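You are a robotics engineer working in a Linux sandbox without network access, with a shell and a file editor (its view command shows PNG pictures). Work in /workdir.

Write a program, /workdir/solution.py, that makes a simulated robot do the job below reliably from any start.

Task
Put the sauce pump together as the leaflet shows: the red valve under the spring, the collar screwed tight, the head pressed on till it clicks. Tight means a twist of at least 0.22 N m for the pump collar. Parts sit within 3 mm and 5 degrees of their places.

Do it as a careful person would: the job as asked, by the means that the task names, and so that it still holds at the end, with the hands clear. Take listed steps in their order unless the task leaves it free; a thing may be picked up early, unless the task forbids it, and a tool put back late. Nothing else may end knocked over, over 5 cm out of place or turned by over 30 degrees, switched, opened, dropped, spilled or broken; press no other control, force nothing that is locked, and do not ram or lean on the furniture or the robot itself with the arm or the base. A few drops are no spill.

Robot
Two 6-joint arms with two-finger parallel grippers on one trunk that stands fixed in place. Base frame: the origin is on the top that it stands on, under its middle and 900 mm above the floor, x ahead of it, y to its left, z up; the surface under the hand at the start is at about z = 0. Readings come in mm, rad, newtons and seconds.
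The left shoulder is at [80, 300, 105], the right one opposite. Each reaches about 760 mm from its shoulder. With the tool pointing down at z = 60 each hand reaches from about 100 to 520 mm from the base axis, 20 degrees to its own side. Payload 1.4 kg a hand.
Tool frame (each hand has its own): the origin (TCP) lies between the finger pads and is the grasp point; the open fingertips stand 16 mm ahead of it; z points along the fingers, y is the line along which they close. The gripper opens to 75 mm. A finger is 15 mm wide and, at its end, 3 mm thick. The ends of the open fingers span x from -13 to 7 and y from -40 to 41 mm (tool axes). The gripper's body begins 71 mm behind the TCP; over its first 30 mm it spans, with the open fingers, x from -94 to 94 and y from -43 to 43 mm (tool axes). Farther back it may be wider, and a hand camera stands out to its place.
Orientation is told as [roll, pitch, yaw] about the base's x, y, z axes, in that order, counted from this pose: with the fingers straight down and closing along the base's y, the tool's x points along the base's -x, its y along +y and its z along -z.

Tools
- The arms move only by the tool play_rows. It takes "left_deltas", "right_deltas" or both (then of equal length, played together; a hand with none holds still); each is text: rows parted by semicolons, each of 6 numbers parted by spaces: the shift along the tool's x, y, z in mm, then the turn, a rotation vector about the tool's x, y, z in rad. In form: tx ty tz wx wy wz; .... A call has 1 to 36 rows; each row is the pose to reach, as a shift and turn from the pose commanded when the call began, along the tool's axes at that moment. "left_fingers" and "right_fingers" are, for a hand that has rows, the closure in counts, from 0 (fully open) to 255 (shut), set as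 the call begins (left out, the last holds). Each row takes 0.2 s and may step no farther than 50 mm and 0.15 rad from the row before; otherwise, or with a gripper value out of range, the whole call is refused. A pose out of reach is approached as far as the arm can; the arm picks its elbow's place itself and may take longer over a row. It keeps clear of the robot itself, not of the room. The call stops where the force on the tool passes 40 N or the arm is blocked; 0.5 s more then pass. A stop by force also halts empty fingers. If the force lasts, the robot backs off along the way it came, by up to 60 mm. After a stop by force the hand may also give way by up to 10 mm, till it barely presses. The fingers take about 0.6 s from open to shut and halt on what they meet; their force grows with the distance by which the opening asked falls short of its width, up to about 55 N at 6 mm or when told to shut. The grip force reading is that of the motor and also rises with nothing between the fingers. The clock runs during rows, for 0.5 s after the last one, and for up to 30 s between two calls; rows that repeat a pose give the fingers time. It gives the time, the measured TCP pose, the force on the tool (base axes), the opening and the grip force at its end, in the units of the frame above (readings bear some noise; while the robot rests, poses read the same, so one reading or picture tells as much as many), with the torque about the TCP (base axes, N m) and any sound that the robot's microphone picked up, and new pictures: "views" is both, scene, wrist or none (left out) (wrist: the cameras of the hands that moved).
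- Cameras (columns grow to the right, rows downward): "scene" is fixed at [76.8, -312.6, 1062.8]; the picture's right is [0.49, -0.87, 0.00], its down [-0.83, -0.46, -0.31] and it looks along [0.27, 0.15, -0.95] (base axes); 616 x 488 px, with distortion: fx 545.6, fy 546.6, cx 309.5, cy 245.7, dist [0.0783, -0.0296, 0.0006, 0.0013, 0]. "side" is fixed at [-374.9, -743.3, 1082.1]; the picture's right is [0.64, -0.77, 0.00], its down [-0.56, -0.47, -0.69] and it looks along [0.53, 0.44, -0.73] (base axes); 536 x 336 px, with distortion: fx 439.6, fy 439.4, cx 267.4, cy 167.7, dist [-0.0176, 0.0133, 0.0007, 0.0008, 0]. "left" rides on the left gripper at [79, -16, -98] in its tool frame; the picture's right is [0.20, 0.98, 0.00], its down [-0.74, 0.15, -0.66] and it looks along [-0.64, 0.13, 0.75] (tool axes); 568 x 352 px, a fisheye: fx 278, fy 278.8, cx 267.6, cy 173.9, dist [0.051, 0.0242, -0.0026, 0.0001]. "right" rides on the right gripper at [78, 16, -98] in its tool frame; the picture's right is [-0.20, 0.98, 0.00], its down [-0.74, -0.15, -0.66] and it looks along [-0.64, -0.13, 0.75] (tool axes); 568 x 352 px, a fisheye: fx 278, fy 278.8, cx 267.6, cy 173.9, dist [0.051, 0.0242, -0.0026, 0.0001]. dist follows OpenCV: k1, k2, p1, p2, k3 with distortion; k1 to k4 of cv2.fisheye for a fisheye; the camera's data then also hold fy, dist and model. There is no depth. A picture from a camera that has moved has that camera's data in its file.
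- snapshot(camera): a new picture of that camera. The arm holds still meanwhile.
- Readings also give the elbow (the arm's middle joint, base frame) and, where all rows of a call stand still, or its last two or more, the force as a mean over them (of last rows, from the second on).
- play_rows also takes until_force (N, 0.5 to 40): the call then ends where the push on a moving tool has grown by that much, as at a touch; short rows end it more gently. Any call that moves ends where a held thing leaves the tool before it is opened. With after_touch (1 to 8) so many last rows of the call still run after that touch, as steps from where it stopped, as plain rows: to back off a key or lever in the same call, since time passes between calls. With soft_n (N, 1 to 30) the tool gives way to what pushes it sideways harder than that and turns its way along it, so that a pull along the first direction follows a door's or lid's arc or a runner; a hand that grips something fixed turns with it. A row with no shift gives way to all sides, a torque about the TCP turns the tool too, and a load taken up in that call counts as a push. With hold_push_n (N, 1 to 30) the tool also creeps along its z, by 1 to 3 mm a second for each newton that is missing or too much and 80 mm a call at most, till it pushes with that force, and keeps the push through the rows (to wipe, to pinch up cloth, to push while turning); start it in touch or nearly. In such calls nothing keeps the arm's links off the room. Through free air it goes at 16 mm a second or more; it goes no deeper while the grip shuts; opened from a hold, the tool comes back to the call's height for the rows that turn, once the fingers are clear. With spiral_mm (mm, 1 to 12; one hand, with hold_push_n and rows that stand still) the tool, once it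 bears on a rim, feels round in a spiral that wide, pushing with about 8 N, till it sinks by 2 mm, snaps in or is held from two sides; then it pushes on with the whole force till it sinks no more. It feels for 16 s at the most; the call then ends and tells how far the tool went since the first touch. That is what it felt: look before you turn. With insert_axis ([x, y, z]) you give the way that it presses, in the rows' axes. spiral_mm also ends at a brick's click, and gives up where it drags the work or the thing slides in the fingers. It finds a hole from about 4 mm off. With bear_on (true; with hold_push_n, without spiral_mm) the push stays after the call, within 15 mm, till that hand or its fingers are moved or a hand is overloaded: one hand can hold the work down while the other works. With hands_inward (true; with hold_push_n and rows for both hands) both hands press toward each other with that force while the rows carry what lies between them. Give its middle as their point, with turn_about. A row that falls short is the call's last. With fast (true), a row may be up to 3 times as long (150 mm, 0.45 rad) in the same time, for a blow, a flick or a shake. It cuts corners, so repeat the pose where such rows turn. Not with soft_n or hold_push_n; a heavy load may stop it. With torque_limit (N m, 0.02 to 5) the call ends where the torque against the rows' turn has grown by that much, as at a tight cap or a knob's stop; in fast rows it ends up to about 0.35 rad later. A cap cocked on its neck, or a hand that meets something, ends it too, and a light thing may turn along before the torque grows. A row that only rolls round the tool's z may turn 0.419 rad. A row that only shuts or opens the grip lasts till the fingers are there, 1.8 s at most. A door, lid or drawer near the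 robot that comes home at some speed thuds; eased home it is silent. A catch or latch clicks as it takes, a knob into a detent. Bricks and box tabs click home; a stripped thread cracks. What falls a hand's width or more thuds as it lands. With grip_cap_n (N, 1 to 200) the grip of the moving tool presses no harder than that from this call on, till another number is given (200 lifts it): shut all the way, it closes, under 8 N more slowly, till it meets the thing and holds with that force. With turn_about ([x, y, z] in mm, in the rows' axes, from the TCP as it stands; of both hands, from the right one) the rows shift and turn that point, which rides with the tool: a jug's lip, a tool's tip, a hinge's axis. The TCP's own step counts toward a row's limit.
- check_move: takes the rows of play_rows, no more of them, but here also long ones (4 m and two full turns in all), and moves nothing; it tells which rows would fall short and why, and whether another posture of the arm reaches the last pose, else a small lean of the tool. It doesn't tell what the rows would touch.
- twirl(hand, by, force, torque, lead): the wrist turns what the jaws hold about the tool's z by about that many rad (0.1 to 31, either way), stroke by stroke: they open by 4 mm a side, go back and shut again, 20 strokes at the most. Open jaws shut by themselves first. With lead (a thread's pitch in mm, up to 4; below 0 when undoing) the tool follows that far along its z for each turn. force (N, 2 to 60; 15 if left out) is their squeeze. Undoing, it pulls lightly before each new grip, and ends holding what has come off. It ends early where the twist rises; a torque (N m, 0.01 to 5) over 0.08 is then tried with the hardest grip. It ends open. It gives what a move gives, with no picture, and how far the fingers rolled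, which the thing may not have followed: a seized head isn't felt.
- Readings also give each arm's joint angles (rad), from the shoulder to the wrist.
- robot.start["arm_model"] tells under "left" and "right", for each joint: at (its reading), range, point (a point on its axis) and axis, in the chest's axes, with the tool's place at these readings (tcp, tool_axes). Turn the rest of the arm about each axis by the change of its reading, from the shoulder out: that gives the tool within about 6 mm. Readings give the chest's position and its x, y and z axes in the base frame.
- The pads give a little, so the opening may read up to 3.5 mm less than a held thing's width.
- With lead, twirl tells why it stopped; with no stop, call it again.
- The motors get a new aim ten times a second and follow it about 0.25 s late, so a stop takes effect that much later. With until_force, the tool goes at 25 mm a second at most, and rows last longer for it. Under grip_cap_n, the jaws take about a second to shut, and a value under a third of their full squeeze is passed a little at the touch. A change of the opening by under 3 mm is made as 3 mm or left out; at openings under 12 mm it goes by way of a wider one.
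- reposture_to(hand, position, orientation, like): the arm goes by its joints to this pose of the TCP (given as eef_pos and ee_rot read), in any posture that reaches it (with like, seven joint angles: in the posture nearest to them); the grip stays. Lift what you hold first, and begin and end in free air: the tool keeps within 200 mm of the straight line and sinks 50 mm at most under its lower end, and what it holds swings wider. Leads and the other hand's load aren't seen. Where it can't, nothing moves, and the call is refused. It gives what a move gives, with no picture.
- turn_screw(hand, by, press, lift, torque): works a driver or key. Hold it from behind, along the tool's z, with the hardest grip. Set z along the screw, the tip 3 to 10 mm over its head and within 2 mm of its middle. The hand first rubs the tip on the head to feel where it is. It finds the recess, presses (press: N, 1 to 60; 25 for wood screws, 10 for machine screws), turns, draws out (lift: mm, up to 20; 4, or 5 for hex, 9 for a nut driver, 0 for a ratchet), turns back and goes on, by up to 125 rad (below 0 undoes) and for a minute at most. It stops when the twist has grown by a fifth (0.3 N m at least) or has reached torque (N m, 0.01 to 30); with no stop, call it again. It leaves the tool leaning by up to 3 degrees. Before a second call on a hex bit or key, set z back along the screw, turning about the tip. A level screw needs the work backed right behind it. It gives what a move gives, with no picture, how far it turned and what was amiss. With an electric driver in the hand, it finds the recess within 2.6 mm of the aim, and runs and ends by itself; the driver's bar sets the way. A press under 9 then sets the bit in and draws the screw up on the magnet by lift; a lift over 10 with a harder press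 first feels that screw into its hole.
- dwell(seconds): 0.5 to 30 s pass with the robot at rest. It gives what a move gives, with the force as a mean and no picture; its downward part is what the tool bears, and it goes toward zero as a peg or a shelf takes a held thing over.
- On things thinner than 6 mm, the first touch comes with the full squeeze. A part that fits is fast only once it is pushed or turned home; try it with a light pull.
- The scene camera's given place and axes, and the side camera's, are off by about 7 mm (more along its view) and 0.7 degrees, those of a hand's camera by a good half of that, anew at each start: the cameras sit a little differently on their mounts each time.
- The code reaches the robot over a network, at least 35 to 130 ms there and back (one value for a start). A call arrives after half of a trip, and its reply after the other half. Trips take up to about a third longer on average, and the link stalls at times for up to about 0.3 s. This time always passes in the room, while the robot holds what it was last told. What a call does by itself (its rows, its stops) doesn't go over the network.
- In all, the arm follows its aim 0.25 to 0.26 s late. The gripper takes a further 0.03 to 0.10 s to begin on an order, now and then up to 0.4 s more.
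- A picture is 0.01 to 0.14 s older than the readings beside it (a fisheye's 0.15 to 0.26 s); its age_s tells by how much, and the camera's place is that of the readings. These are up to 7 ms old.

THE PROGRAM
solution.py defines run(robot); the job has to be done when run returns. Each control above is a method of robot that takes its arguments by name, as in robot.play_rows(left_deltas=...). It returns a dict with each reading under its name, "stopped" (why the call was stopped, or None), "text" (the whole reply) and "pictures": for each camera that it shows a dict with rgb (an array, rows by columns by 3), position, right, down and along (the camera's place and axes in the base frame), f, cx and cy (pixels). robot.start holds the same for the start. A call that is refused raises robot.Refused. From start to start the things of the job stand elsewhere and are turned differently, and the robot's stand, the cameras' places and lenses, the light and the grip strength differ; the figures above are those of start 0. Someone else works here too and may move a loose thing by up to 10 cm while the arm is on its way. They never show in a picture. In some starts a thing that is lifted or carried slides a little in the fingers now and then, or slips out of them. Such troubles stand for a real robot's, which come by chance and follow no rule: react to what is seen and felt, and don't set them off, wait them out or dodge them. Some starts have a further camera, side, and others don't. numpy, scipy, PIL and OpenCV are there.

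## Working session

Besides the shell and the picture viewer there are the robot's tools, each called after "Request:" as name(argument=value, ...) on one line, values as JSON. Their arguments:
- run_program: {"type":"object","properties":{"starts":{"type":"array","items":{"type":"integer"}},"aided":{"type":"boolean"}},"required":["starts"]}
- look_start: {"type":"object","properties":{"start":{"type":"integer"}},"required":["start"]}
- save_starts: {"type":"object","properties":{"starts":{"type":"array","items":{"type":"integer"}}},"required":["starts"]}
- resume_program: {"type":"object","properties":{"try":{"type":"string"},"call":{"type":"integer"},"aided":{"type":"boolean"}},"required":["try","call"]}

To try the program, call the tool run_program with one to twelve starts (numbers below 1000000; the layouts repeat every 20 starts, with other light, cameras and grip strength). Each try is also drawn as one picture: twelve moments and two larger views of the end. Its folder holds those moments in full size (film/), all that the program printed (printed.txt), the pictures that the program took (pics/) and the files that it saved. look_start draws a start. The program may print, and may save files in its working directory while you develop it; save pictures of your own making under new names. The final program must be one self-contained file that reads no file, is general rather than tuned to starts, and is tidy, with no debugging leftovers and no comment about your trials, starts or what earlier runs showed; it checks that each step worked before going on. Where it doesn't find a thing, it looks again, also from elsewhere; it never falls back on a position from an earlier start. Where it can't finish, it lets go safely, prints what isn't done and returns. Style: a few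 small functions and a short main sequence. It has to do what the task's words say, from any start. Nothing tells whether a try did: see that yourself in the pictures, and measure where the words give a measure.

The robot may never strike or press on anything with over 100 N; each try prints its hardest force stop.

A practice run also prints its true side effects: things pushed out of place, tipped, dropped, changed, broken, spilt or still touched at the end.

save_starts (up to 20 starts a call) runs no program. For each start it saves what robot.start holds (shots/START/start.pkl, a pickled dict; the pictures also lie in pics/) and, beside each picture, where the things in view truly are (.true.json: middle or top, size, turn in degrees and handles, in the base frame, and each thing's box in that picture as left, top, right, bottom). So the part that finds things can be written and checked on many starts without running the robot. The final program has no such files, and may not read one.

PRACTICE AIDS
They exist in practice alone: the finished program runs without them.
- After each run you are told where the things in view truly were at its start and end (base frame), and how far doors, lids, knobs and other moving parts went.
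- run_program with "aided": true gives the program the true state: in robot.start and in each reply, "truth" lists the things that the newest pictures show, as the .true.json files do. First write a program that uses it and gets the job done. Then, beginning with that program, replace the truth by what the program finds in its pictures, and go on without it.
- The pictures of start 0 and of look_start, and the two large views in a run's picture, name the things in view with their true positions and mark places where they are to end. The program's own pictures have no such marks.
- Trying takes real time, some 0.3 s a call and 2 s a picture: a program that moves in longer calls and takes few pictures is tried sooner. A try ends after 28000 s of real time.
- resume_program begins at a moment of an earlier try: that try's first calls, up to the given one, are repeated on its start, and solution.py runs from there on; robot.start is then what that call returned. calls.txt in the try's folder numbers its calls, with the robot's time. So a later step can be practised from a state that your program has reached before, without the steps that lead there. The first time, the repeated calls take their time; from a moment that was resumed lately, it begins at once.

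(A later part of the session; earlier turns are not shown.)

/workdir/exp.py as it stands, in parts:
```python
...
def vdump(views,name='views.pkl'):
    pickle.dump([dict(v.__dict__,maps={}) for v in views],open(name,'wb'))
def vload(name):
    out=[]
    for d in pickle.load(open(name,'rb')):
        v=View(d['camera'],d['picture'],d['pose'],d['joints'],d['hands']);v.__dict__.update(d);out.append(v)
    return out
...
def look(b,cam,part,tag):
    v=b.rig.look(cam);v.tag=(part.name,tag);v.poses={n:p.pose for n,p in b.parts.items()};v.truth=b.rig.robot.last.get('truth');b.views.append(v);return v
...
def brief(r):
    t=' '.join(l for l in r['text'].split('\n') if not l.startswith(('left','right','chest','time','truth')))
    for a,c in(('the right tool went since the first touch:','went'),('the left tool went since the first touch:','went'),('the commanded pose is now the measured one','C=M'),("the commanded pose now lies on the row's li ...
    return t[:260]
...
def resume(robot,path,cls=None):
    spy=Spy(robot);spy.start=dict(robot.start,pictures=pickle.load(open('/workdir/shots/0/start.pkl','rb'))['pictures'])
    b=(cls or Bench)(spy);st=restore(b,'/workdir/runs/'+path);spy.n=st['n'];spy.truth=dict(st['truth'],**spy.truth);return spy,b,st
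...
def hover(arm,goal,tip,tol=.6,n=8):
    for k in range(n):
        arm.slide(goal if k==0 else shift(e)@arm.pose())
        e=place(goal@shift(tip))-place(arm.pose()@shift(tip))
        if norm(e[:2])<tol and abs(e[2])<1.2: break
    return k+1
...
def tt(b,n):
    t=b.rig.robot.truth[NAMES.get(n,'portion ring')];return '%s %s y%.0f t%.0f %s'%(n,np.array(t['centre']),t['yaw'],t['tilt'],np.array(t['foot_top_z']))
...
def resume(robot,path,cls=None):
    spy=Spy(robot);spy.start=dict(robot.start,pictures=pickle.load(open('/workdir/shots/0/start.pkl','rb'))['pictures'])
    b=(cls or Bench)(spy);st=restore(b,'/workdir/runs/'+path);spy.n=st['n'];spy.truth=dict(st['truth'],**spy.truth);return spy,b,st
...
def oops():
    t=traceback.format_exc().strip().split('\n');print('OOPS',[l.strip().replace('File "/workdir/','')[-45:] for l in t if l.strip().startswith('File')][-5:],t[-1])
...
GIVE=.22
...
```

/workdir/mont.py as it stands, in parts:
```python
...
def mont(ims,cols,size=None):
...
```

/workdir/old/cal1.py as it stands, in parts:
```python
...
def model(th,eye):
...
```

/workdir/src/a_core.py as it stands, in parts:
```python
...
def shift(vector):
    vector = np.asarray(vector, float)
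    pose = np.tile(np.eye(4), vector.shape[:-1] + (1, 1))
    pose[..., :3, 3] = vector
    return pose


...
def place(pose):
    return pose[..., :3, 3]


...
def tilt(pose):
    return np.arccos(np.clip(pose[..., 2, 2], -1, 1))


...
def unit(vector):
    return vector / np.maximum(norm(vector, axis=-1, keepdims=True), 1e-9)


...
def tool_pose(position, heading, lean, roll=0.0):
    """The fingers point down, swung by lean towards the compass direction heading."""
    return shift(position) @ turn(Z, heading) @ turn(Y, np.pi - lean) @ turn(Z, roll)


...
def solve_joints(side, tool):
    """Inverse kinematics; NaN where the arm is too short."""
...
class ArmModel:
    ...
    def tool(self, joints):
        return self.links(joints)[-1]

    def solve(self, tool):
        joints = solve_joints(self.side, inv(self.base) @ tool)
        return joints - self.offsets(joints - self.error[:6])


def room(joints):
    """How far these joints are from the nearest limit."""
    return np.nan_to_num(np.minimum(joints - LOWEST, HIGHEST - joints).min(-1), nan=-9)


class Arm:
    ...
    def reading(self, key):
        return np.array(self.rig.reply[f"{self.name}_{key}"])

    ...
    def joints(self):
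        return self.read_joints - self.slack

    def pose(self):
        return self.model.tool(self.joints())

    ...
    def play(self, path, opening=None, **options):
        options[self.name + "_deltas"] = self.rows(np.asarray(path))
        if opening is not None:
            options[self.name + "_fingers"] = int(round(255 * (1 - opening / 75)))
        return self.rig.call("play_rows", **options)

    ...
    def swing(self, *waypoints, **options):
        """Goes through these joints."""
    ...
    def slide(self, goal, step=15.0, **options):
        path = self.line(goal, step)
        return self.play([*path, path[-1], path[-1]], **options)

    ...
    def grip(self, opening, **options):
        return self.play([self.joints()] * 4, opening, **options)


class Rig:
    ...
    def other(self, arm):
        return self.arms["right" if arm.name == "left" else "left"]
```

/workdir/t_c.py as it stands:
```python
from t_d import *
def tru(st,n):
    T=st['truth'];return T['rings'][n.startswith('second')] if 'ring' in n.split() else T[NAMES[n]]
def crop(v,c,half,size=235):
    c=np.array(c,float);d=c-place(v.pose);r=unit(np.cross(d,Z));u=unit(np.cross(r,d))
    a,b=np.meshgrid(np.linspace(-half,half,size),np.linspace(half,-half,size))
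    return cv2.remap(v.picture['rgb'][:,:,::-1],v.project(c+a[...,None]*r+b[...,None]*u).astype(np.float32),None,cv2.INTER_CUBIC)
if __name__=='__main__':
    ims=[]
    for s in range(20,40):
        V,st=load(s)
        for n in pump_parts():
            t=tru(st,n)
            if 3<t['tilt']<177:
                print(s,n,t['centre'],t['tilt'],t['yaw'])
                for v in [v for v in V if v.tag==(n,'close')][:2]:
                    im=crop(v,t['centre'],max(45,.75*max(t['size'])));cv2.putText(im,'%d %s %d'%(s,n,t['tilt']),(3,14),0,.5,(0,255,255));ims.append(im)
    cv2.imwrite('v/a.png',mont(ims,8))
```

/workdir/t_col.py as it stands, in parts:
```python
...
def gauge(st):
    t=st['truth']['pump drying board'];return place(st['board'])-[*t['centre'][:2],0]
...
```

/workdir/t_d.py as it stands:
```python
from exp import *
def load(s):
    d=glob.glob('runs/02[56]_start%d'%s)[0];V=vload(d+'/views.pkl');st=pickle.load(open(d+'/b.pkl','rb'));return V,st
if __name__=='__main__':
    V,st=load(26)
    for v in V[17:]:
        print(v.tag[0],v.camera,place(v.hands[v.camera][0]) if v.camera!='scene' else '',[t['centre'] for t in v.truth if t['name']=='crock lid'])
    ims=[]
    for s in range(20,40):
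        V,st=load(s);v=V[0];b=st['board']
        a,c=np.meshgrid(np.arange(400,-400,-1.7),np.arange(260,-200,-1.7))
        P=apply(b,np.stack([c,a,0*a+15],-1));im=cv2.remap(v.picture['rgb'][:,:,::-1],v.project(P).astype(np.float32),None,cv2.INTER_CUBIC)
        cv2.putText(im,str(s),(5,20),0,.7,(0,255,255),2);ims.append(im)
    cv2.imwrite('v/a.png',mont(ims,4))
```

```bash
cd /workdir
python - <<'E'
from exp import *
for z in(130,150,170,190,210,230,245):
    out=[]
    for r in range(180,520,40):
        L=np.arange(-10,80);q=solve_joints(1,tool_pose(np.tile([60+r,300,z],(90,1)),0*L,L*DEG));ok=room(q)>.05
        out.append(L[ok].min() if ok.any() else 99)
    print(z,out)
E
cat >> exp.py <<'E'
COMPLIANCE=np.array([0.2,0.18,0.14,2.1,2.1,2.1])*DEG/1000
def bear_down(arm,point,low,most,step=1.5,each=None,k=3.):
    start=arm.pose();height=lambda q:place(arm.model.tool(q)@shift(point))[...,2];top=height(arm.joints())
    lag=stored=0;GAIN[0]=0
    try:
        for n in range(60):
            q=arm.joints();z=height(q);F=arm.reading('ft_force')[2]
            if z+GIVE*max(F-3,0)<low: return True
            if F>most+3 and lag>1.5: return False
            extra=max(0,lag-1.5)-stored;stored+=extra
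            here,below=arm.model.solve(shift(np.outer([z-top,z-top-step+extra],Z))@start)
            give=-COMPLIANCE*(height(q+1e-4*np.eye(6))-z)/1e-4
            arm.play(3*[q+.6*(here-q)+below-here+give*k*extra])
            lag=max(0,lag+step-z+height(arm.joints()))
            if each: each(n,lag)
    finally: GAIN[0]=6
E
cat > solution.py <<'E'
import sys;sys.path.insert(0,'/workdir')
from exp import *
def run(robot):
    spy,b,st=resume(robot,'023_start19/b_head.pkl')
    try:
        arm=b.rig.arms[st['arm']];o=b.rig.other(arm);grip,end=st['grip'],st['end'];tip=place(grip);part=b.parts['head']
        at=lambda:place(arm.pose()@grip)-place(end)
        hover(arm,end@shift(202*Z)@inv(grip),tip,.7,6)
        def each(n,lag):
            if n>1: look(b,o.name,part,'step');print(n,at(),'lag %.1f'%lag,arm.reading('ft_force'),'tilt %.1f'%(tilt(arm.pose()@grip)/DEG),tt(b,'head')[5:],spy.truth['pump plunger']['tilt'])
        print(bear_down(arm,tip,0,24,each=each))
        r=arm.grip(52);print(brief(r),at());look(b,o.name,part,'step');print(tt(b,'head'),tt(b,'plunger'))
    except Exception: oops()
    finally: vdump(b.views)
E
```

```text
130 [np.int64(-10), np.int64(-10), np.int64(-8), np.int64(-5), np.int64(-2), np.int64(3), np.int64(7), np.int64(13), np.int64(20)]
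150 [np.int64(-4), np.int64(-5), np.int64(-3), np.int64(-1), np.int64(2), np.int64(6), np.int64(10), np.int64(16), np.int64(23)]
170 [np.int64(3), np.int64(1), np.int64(2), np.int64(3), np.int64(6), np.int64(9), np.int64(14), np.int64(19), np.int64(25)]
190 [np.int64(9), np.int64(7), np.int64(7), np.int64(8), np.int64(10), np.int64(13), np.int64(17), np.int64(22), np.int64(28)]
210 [np.int64(15), np.int64(12), np.int64(11), np.int64(12), np.int64(14), np.int64(17), np.int64(20), np.int64(25), np.int64(32)]
230 [np.int64(21), np.int64(17), np.int64(16), np.int64(16), np.int64(18), np.int64(20), np.int64(24), np.int64(28), np.int64(35)]
245 [np.int64(25), np.int64(21), np.int64(20), np.int64(20), np.int64(21), np.int64(23), np.int64(26), np.int64(31), np.int64(37)]
```

Request:
resume_program(try="023_start19", call=759, aided=true)

```text
start 19: the program ran to its end; ended at 1290 s after 47 calls; force stops 0; side effects: none; picture: runs/028_start19/film.png
truly, at the start (base frame, mm): sauce crock middle [261.0, 34.0, 62.0], turned 159.0 degrees; crock lid middle [227.0, 350.0, 25.0], turned 97.0 degrees; pump barrel middle [408.0, -53.0, 60.0], turned 53.0 degrees; foot valve middle [346.0, 413.0, 20.0], turned 134.0 degrees; return spring middle [472.0, -138.0, 35.0], turned 82.0 degrees; pump plunger middle [426.0, 1.0, 60.0], turned -91.0 degrees; portion ring middle [449.0, 122.0, 18.0], turned -78.0 degrees; portion ring middle [461.0, 50.0, 18.0], turned 28.0 degrees; pump collar middle [329.0, 236.0, 25.0], turned 94.0 degrees; pump head middle [287.0, -92.0, 24.0], turned 74.0 degrees; sample pouch middle [320.0, -380.0, 6.0]; pump drying board middle [353.0, 127.0, 14.0], turned -91.0 degrees; roasted bean jar middle [410.0, 500.0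, 50.0], turned -90.0 degrees; sauce pump leaflet middle [637.0, 325.0, 133.0], turned -91.0 degrees; sealer jaw middle [640.0, -301.0, 160.0], turned to -24.0 degrees (shut -24.0, open 0.0); sample pouch middle [320.0, -495.0, 6.0]
truly, at the end (base frame, mm): sauce crock middle [264.0, 32.0, 62.0], turned 159.0 degrees; crock lid middle [264.0, 32.0, 119.0], turned -22.0 degrees; pump plunger middle [265.0, 32.0, 161.0], turned -81.0 degrees; portion ring middle [265.0, 32.0, 152.0], turned -109.0 degrees; portion ring middle [265.0, 33.0, 164.0], turned 63.0 degrees; pump collar middle [264.0, 32.0, 133.0], turned 62.0 degrees; pump head middle [271.0, 56.0, 193.0], turned 166.0 degrees; pump drying board middle [354.0, 126.0, 14.0], turned -91.0 degrees; print key middle [593.0, -10.0, 79.0], slid to -0.0 (shut 0.0, open 3.0); sample pouch middle [320.0, -380.0, 6.0]; label printer middle [610.0, 30.0, 51.0], turned -90.0 degrees; label printer cover middle [661.0, 30.0, 91.0], turned to -0.0 degrees (shut 0.0, open 95.0)
truly, parts that move: sealer jaw turns from -24 (shut) to 0 (open) degrees: -24 at the start, -24 to -24 on the way, -24 at the end; print key slides from 0 (shut) to 3 (open) mm: -0 at the start, -0 to -0 on the way, -0 at the end; label printer cover turns from 0 (shut) to 95 (open) degrees: -0 at the start, -0 to -0 on the way, -0 at the end
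2 [ -0.75   0.02 198.46] lag 0.5 [ 1.4 -0.3  1. ] tilt 0.3 [271.  54. 223.] y159 t1 [210. 236.] 1
3 [ -0.63   0.17 197.28] lag 0.8 [0.4 0.9 0.4] tilt 0.3 [272.  54. 221.] y159 t1 [209. 234.] 1
4 [ -0.18   0.7  196.25] lag 1.3 [1.1 1.  2.3] tilt 0.5 [272.  54. 221.] y159 t1 [208. 234.] 1
5 [ -0.21   0.66 196.08] lag 2.6 [0.8 0.2 2.4] tilt 0.6 [272.  54. 221.] y159 t1 [208. 234.] 1
6 [  0.11   2.34 196.51] lag 4.5 [-1.4 -1.3  0.8] tilt 0.5 [272.  55. 221.] y159 t1 [208. 234.] 1
7 [  0.4    1.53 195.21] lag 4.7 [-0.1 -1.4  6.8] tilt 0.4 [273.  55. 221.] y160 t1 [208. 234.] 1
8 [  0.64   1.72 194.46] lag 5.5 [-0.2 -0.8  8.2] tilt 0.4 [273.  56. 221.] y160 t1 [208. 234.] 1
9 [ -0.19   2.47 193.88] lag 6.4 [-1.2 -1.4  8.6] tilt 0.6 [273.  56. 221.] y160 t1 [208. 234.] 1
10 [  0.63   1.9  193.36] lag 7.4 [-0.2 -1.1 12.8] tilt 0.6 [273.  56. 221.] y160 t1 [208. 234.] 1
11 [  0.41   1.64 192.63] lag 8.2 [-1.2 -1.7 12.9] tilt 0.5 [273.  57. 221.] y159 t1 [208. 234.] 1
12 [  0.89   1.66 192.4 ] lag 9.4 [-1.3 -3.2 15.3] tilt 0.4 [273.  57. 221.] y160 t1 [208. 234.] 1
13 [  0.5    1.33 190.04] lag 8.6 [-1.4 -2.3 15.9] tilt 0.3 [273.  57. 221.] y159 t1 [208. 234.] 1
14 [ -0.37   1.74 190.89] lag 10.9 [-0.5 -0.7 17.8] tilt 0.7 [273.  57. 221.] y159 t2 [208. 235.] 1
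15 [  0.66   2.19 187.98] lag 9.5 [-0.9 -1.1 17.8] tilt 0.4 [273.  57. 221.] y159 t1 [208. 235.] 1
16 [  0.1    0.79 187.5 ] lag 10.5 [-0.2 -0.7 17.8] tilt 0.4 [273.  57. 221.] y159 t2 [208. 235.] 1
17 [ -0.27   0.54 185.62] lag 10.2 [-0.2  1.3 18.4] tilt 0.4 [273.  57. 222.] y159 t2 [208. 235.] 1
18 [ -0.27   0.54 185.62] lag 11.7 [-0.5 -0.4 18.3] tilt 0.4 [273.  57. 222.] y159 t2 [208. 235.] 1
19 [ -0.23   0.59 184.7 ] lag 12.2 [-1.4 -1.8 21.6] tilt 0.4 [273.  57. 222.] y159 t2 [208. 235.] 1
20 [ -0.19   0.52 183.95] lag 13.0 [-2.  -2.1 21.9] tilt 0.4 [273.  57. 222.] y159 t2 [208. 236.] 1
21 [ -0.06   0.5  183.35] lag 13.9 [-0.4 -1.8 26.4] tilt 0.4 [273.  57. 222.] y159 t2 [208. 236.] 1
22 [  0.04   0.66 182.97] lag 15.0 [-0.6 -1.  27.9] tilt 0.4 [273.  57. 222.] y159 t2 [208. 236.] 2
False
 [-26.59 -47.9  143.16]
head [271.  56. 193.] y166 t61 [150. 235.] plunger [265.  32. 161.] y-81 t1 [114. 209.]
```

```bash
cd /workdir; cat > t_e.py <<'E'
from t_c import *
ims=[]
V=vload('runs/028_start19/views.pkl');c=place(V[0].poses['plunger'])+100*Z
for v in [V[i] for i in(0,2,4,8,14,20)]: ims.append(crop(v,c,30,310))
for run in('023_start19','024_start19'):
    V=[v for v in vload('runs/%s/views.pkl'%run) if v.tag[0]=='head' and v.camera!='scene' and v.tag[1] in('near','in','after')]
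    for v in V: im=crop(v,c,30,310);cv2.putText(im,run[:3]+v.tag[1],(3,14),0,.5,(0,255,255));ims.append(im)
cv2.imwrite('v/a.png',mont(ims,6))
E
python t_e.py
```

```text
(no output)
```

View /workdir/v/a.png

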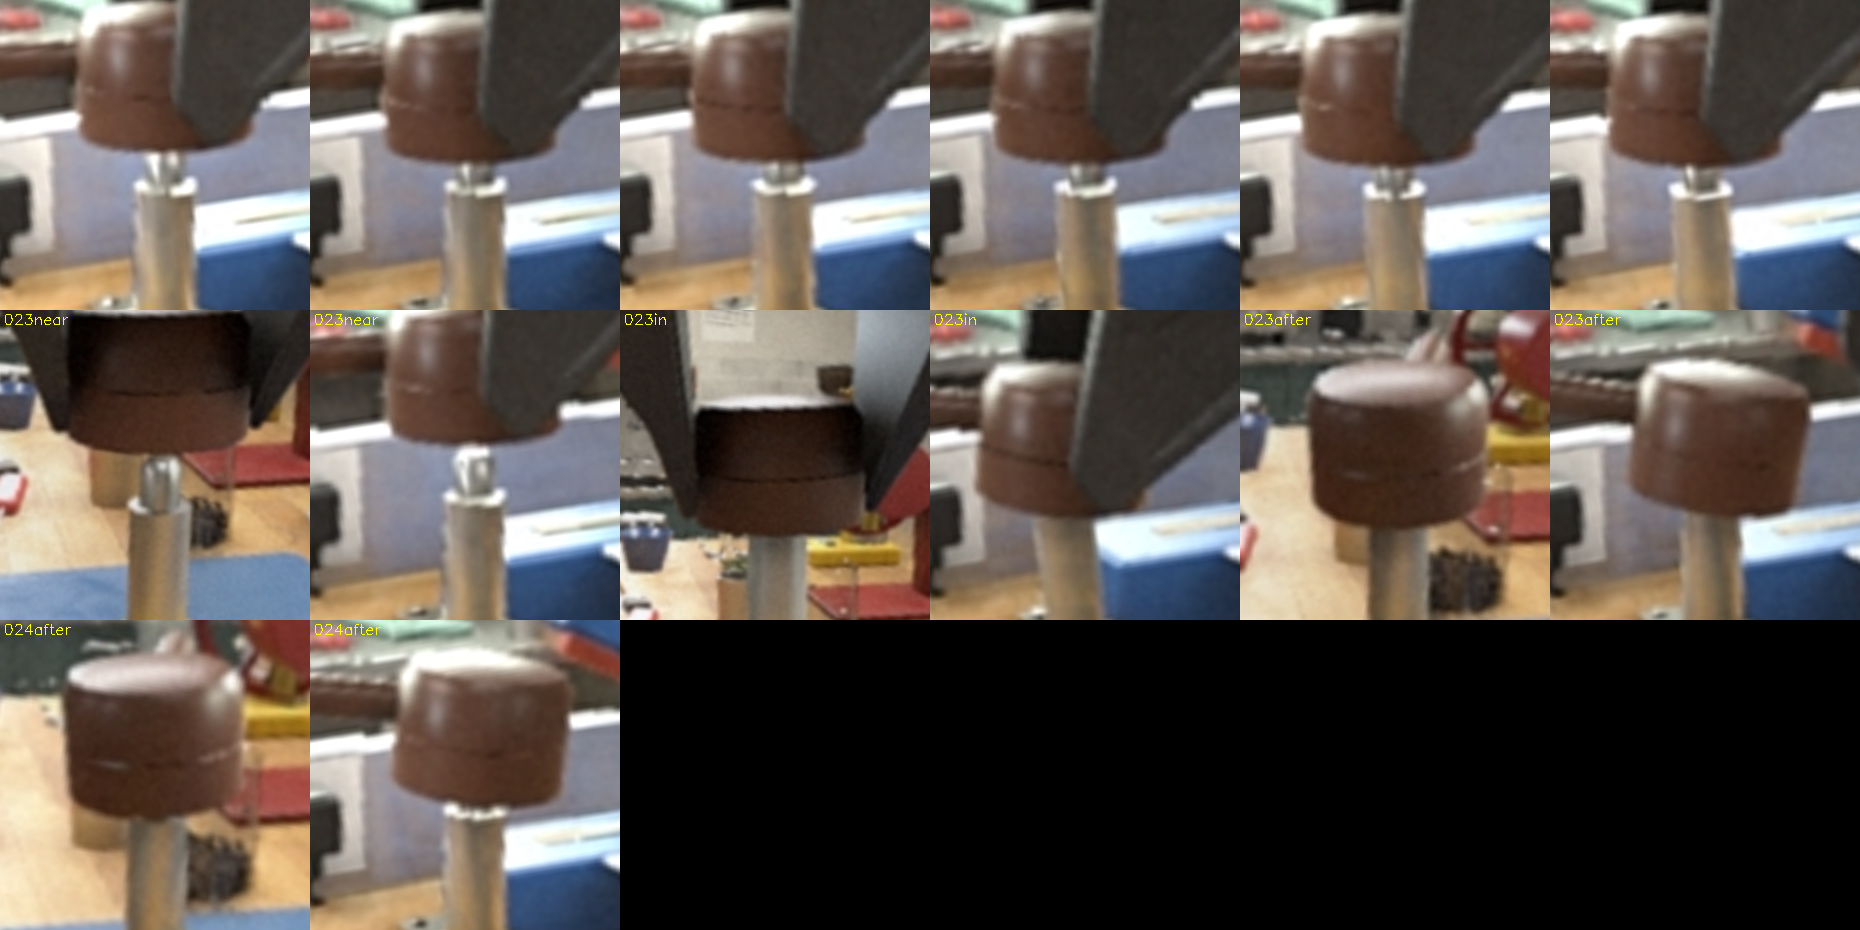

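```bash
cd /workdir
cat > solution.py <<'E'
import sys;sys.path.insert(0,'/workdir')
from exp import *
def run(robot):
    spy,b,st=resume(robot,'023_start19/b_head.pkl')
    try:
        arm=b.rig.arms[st['arm']];o=b.rig.other(arm);grip,end=st['grip'],st['end'];tip=place(grip);part=b.parts['head']
        arm.slide(shift(70*Z)@arm.pose());q=arm.joints()
        for a in(1.2,-1.2):
            q2=q.copy();q2[5]=np.clip(q[5]+a,-2,2);arm.swing(q2);part.pose=arm.pose()@grip;look(b,o.name,part,'under')
            print(part.pose[:3,2],unit(place(b.views[-1].pose)-place(part.pose)))
    except Exception: oops()
    finally: vdump(b.views)
E
```

```text
(no output)
```

Request:
resume_program(try="023_start19", call=759, aided=true)

```text
start 19: the program ran to its end; ended at 1267 s after 5 calls; force stops 0; side effects: pump head is still touched; picture: runs/029_start19/film.png
truly, at the start (base frame, mm): sauce crock middle [261.0, 34.0, 62.0], turned 159.0 degrees; crock lid middle [227.0, 350.0, 25.0], turned 97.0 degrees; pump barrel middle [408.0, -53.0, 60.0], turned 53.0 degrees; foot valve middle [346.0, 413.0, 20.0], turned 134.0 degrees; return spring middle [472.0, -138.0, 35.0], turned 82.0 degrees; pump plunger middle [426.0, 1.0, 60.0], turned -91.0 degrees; portion ring middle [449.0, 122.0, 18.0], turned -78.0 degrees; portion ring middle [461.0, 50.0, 18.0], turned 28.0 degrees; pump collar middle [329.0, 236.0, 25.0], turned 94.0 degrees; pump head middle [287.0, -92.0, 24.0], turned 74.0 degrees; sample pouch middle [320.0, -380.0, 6.0]; pump drying board middle [353.0, 127.0, 14.0], turned -91.0 degrees; roasted bean jar middle [410.0, 500.0, 50.0], turned -90.0 degrees; sauce pump leaflet middle [637.0, 325.0, 133.0], turned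 -91.0 degrees; sealer jaw middle [640.0, -301.0, 160.0], turned to -24.0 degrees (shut -24.0, open 0.0); sample pouch middle [320.0, -495.0, 6.0]
truly, at the end (base frame, mm): sauce crock middle [264.0, 31.0, 62.0], turned 159.0 degrees; crock lid middle [264.0, 31.0, 119.0], turned -22.0 degrees; pump plunger middle [264.0, 31.0, 161.0], turned -81.0 degrees; portion ring middle [265.0, 30.0, 152.0], turned -108.0 degrees; portion ring middle [265.0, 31.0, 164.0], turned 63.0 degrees; pump collar middle [264.0, 31.0, 133.0], turned 62.0 degrees; pump head middle [290.0, 73.0, 316.0], turned -144.0 degrees; pump drying board middle [354.0, 126.0, 14.0], turned -91.0 degrees; print key middle [593.0, -10.0, 79.0], slid to -0.0 (shut 0.0, open 3.0); label printer cover middle [661.0, 30.0, 91.0], turned to -0.0 degrees (shut 0.0, open 95.0); label printer middle [610.0, 30.0, 51.0], turned -90.0 degrees
truly, parts that move: sealer jaw turns from -24 (shut) to 0 (open) degrees: -24 at the start, -24 to -24 on the way, -24 at the end; print key slides from 0 (shut) to 3 (open) mm: -0 at the start, -0 to -0 on the way, -0 at the end; label printer cover turns from 0 (shut) to 95 (open) degrees: -0 at the start, -0 to -0 on the way, -0 at the end
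[ 0.63 -0.37  0.68] [-0.88  0.41 -0.25]
[-0.68 -0.26  0.68] [-0.94  0.3  -0.18]
```

```bash
cd /workdir; cat > t_e.py <<'E'
from t_c import *
V=vload('runs/029_start19/views.pkl')
cv2.imwrite('v/a.png',mont([crop(v,place(v.poses['head']),30,450) for v in V],2))
E
python t_e.py
```

```text
(no output)
```

View /workdir/v/a.png

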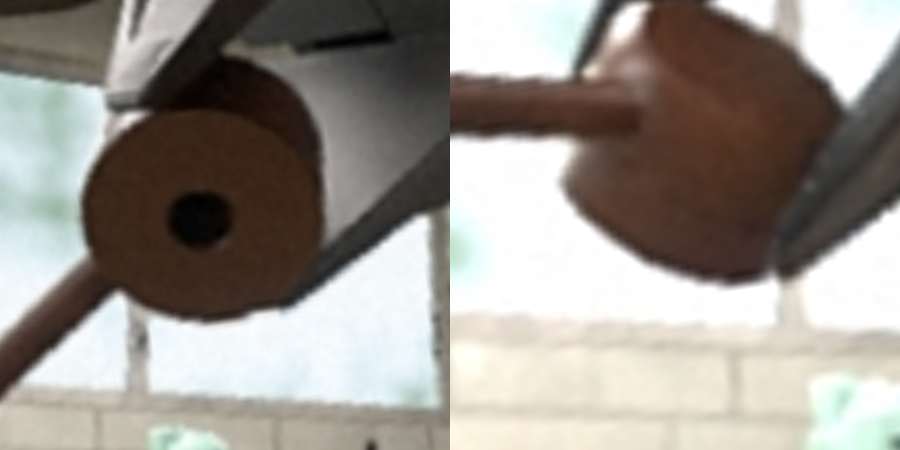

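```bash
cd /workdir
cp src/c_see.py old/c_see1.py; cp src/b_shapes.py old/b_shapes1.py; cp src/d_calib.py old/d_calib1.py
cat > src/c_see.py <<'E'
# ---------------------------------------------------------------- seeing

ANY = (-9, -8, 8, 9)
COLOURS = {  # for warmth, pinkness and brightness: where the likeness begins, is full, is still full, and ends
    "blue": ((-9, -8, -0.35, 0), ANY, ANY),
    "cream": ((-0.1, 0.08, 0.36, 0.5), (-0.45, -0.25, 0, 0.12), (-0.9, -0.4, 8, 9)),
    "white": ((-0.25, -0.05, 0.18, 0.38), (-0.3, -0.15, 0.1, 0.25), (-0.6, -0.1, 8, 9)),
    "red": (ANY, (0.2, 0.55, 8, 9), ANY),
    "yellow": (ANY, (-9, -8, -0.45, -0.2), ANY),
    "brown": ((0.05, 0.3, 8, 9), (-0.05, 0.1, 0.4, 0.6), (-9, -8, 0, 0.45)),
    "black": ((-0.38, -0.12, 0.2, 0.45), (-0.4, -0.2, 0.1, 0.25), (-9, -8, -0.35, 0.2)),
    "hole": (ANY, ANY, (-9, -8, -0.3, 0.6)),
    "steel": (ANY, ANY, ANY)}


def ramp(value, low, high):
    return np.clip((value - low) / (high - low), 0, 1)


def blur(image, width):
    return cv2.GaussianBlur(image.astype(np.float32), (0, 0), width)


def likeness(view, colour):
    """For each pixel, from 0 to 1, how well it could be a surface of that colour; a coil is told by its glitter."""
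    if colour not in view.maps:
        red, green, blue = np.moveaxis(np.log((blur(view.picture["rgb"], 0.7) + 8) / 128), -1, 0)
        if colour == "coil":
            glitter = blur(abs(green - blur(green, 1.5)), 1.3)
            view.maps[colour] = ramp(cv2.morphologyEx(glitter, cv2.MORPH_OPEN, np.ones((7, 7))), 0.015, 0.05)
        else:
            shares = [np.interp(measure, knots, (0, 1, 1, 0))
                      for measure, knots in zip((red - blue, red + blue - 2 * green, green), COLOURS[colour])]
            view.maps[colour] = np.prod(shares, axis=0).astype(np.float32)
    return view.maps[colour]
E
cat > t_m.py <<'E'
from t_c import *
ims=[]
for s,k in((23,0),(24,0),(31,11),(29,3),(36,13)):
    V,st=load(s);v=V[k];f=(lambda a:a) if k==0 else (lambda a:a[::-1,::-1])
    ims.append(f(v.picture['rgb'][:,:,::-1]))
    for cs in(('red','yellow','brown'),('white','cream','black'),('coil',)*3):
        ims.append(f((np.stack([likeness(v,c) for c in cs[::-1]],-1)*255).astype(np.uint8)))
cv2.imwrite('v/a.png',mont([np.ascontiguousarray(i) for i in ims],4,(470,300)))
E
python t_m.py
```

```text
(no output)
```

View /workdir/v/a.png

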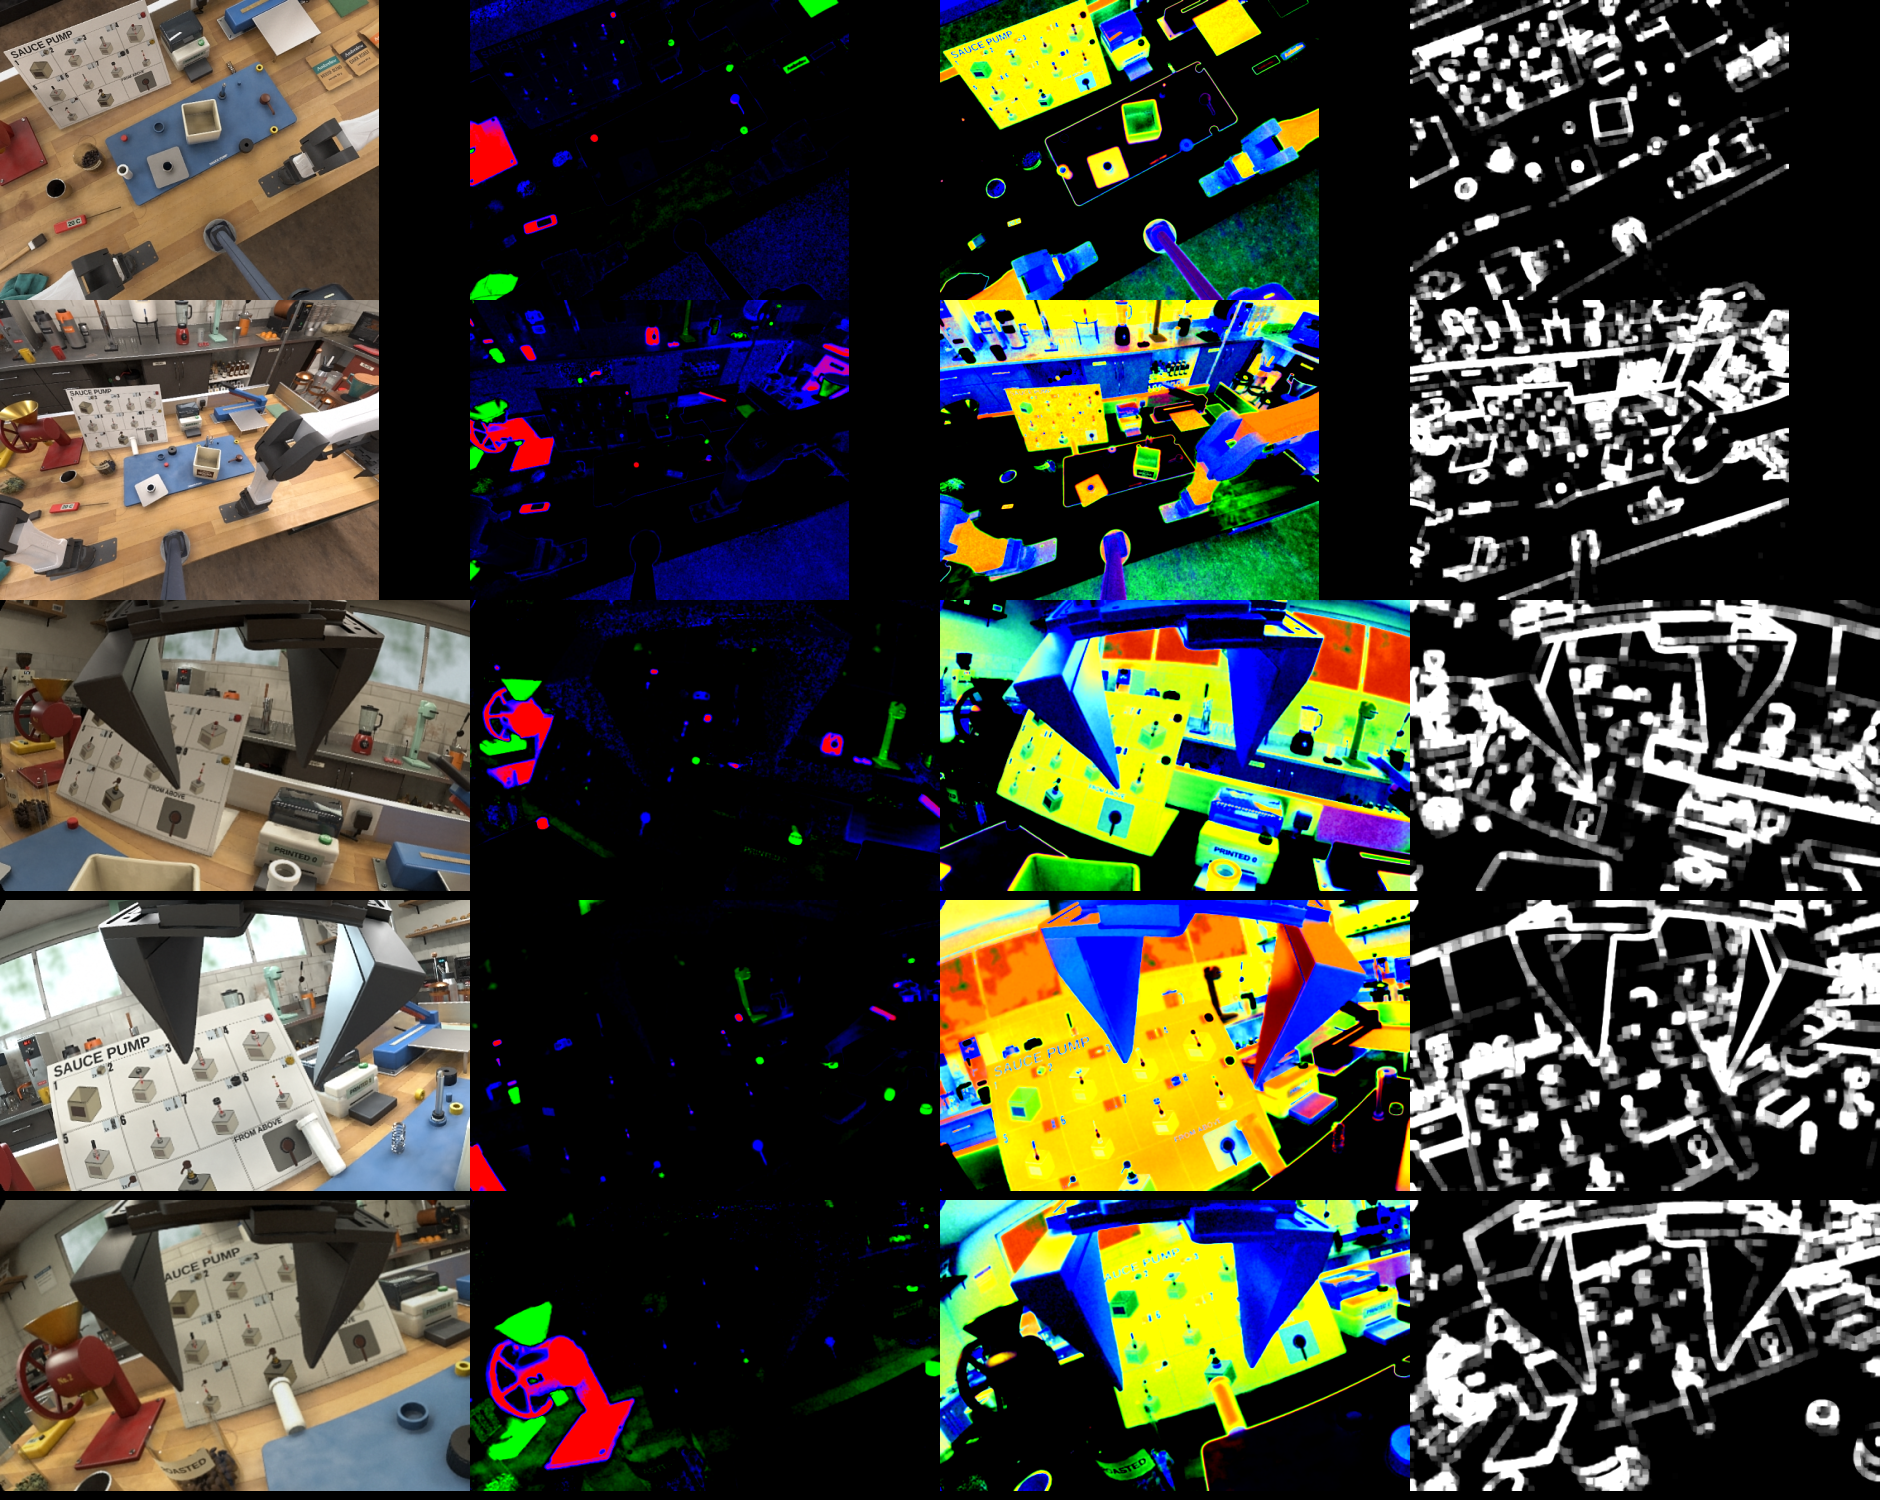

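```bash
cd /workdir; cat > t_m.py <<'E'
from t_c import *
items=[]
for s in(20,23,31,32,27,35):
    V,st=load(s);c=tru(st,'spring')['centre']+gauge(st) if 0 else np.array(tru(st,'spring')['centre'])
    items.append(([v for v in V if v.tag==('spring','close')][0],c))
    if s in(20,23,27): items.append((V[0],c))
for v in vload('runs/017_start19/views.pkl'):
    if v.tag in(('spring','above'),): items.append((v,place(v.poses['spring'])+15*Z))
ims=[[],[],[],[]]
for v,c in items:
    rgb=v.picture['rgb'];ims[0].append(crop(v,c,45,170))
    g=blur(np.sqrt(rgb.mean(2)/255),.5)
    r,gg,b=np.moveaxis(np.log((blur(rgb,1.2)+8)/128),-1,0);W=r-b
    k=np.ones((5,5));clos=cv2.morphologyEx(g,cv2.MORPH_CLOSE,k);op=cv2.morphologyEx(g,cv2.MORPH_OPEN,k)
    m1=ramp(blur(clos-op,1.),.03,.2)
    k=np.ones((7,7));m2=ramp(blur(cv2.morphologyEx(g,cv2.MORPH_CLOSE,k)-cv2.morphologyEx(g,cv2.MORPH_OPEN,k),1.),.03,.2)
    m3=m2*np.interp(W,(-.45,-.2,.3,.6),(0,1,1,0))
    for i,m in enumerate((m1,m2,m3)):
        v.picture=dict(v.picture,rgb=np.dstack([(m*255).astype(np.uint8)]*3));ims[i+1].append(crop(v,c,45,170))
    v.picture['rgb']=rgb
cv2.imwrite('v/a.png',mont(sum(ims,[]),len(items)))
E
python t_m.py
```

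```text
(no output)
```

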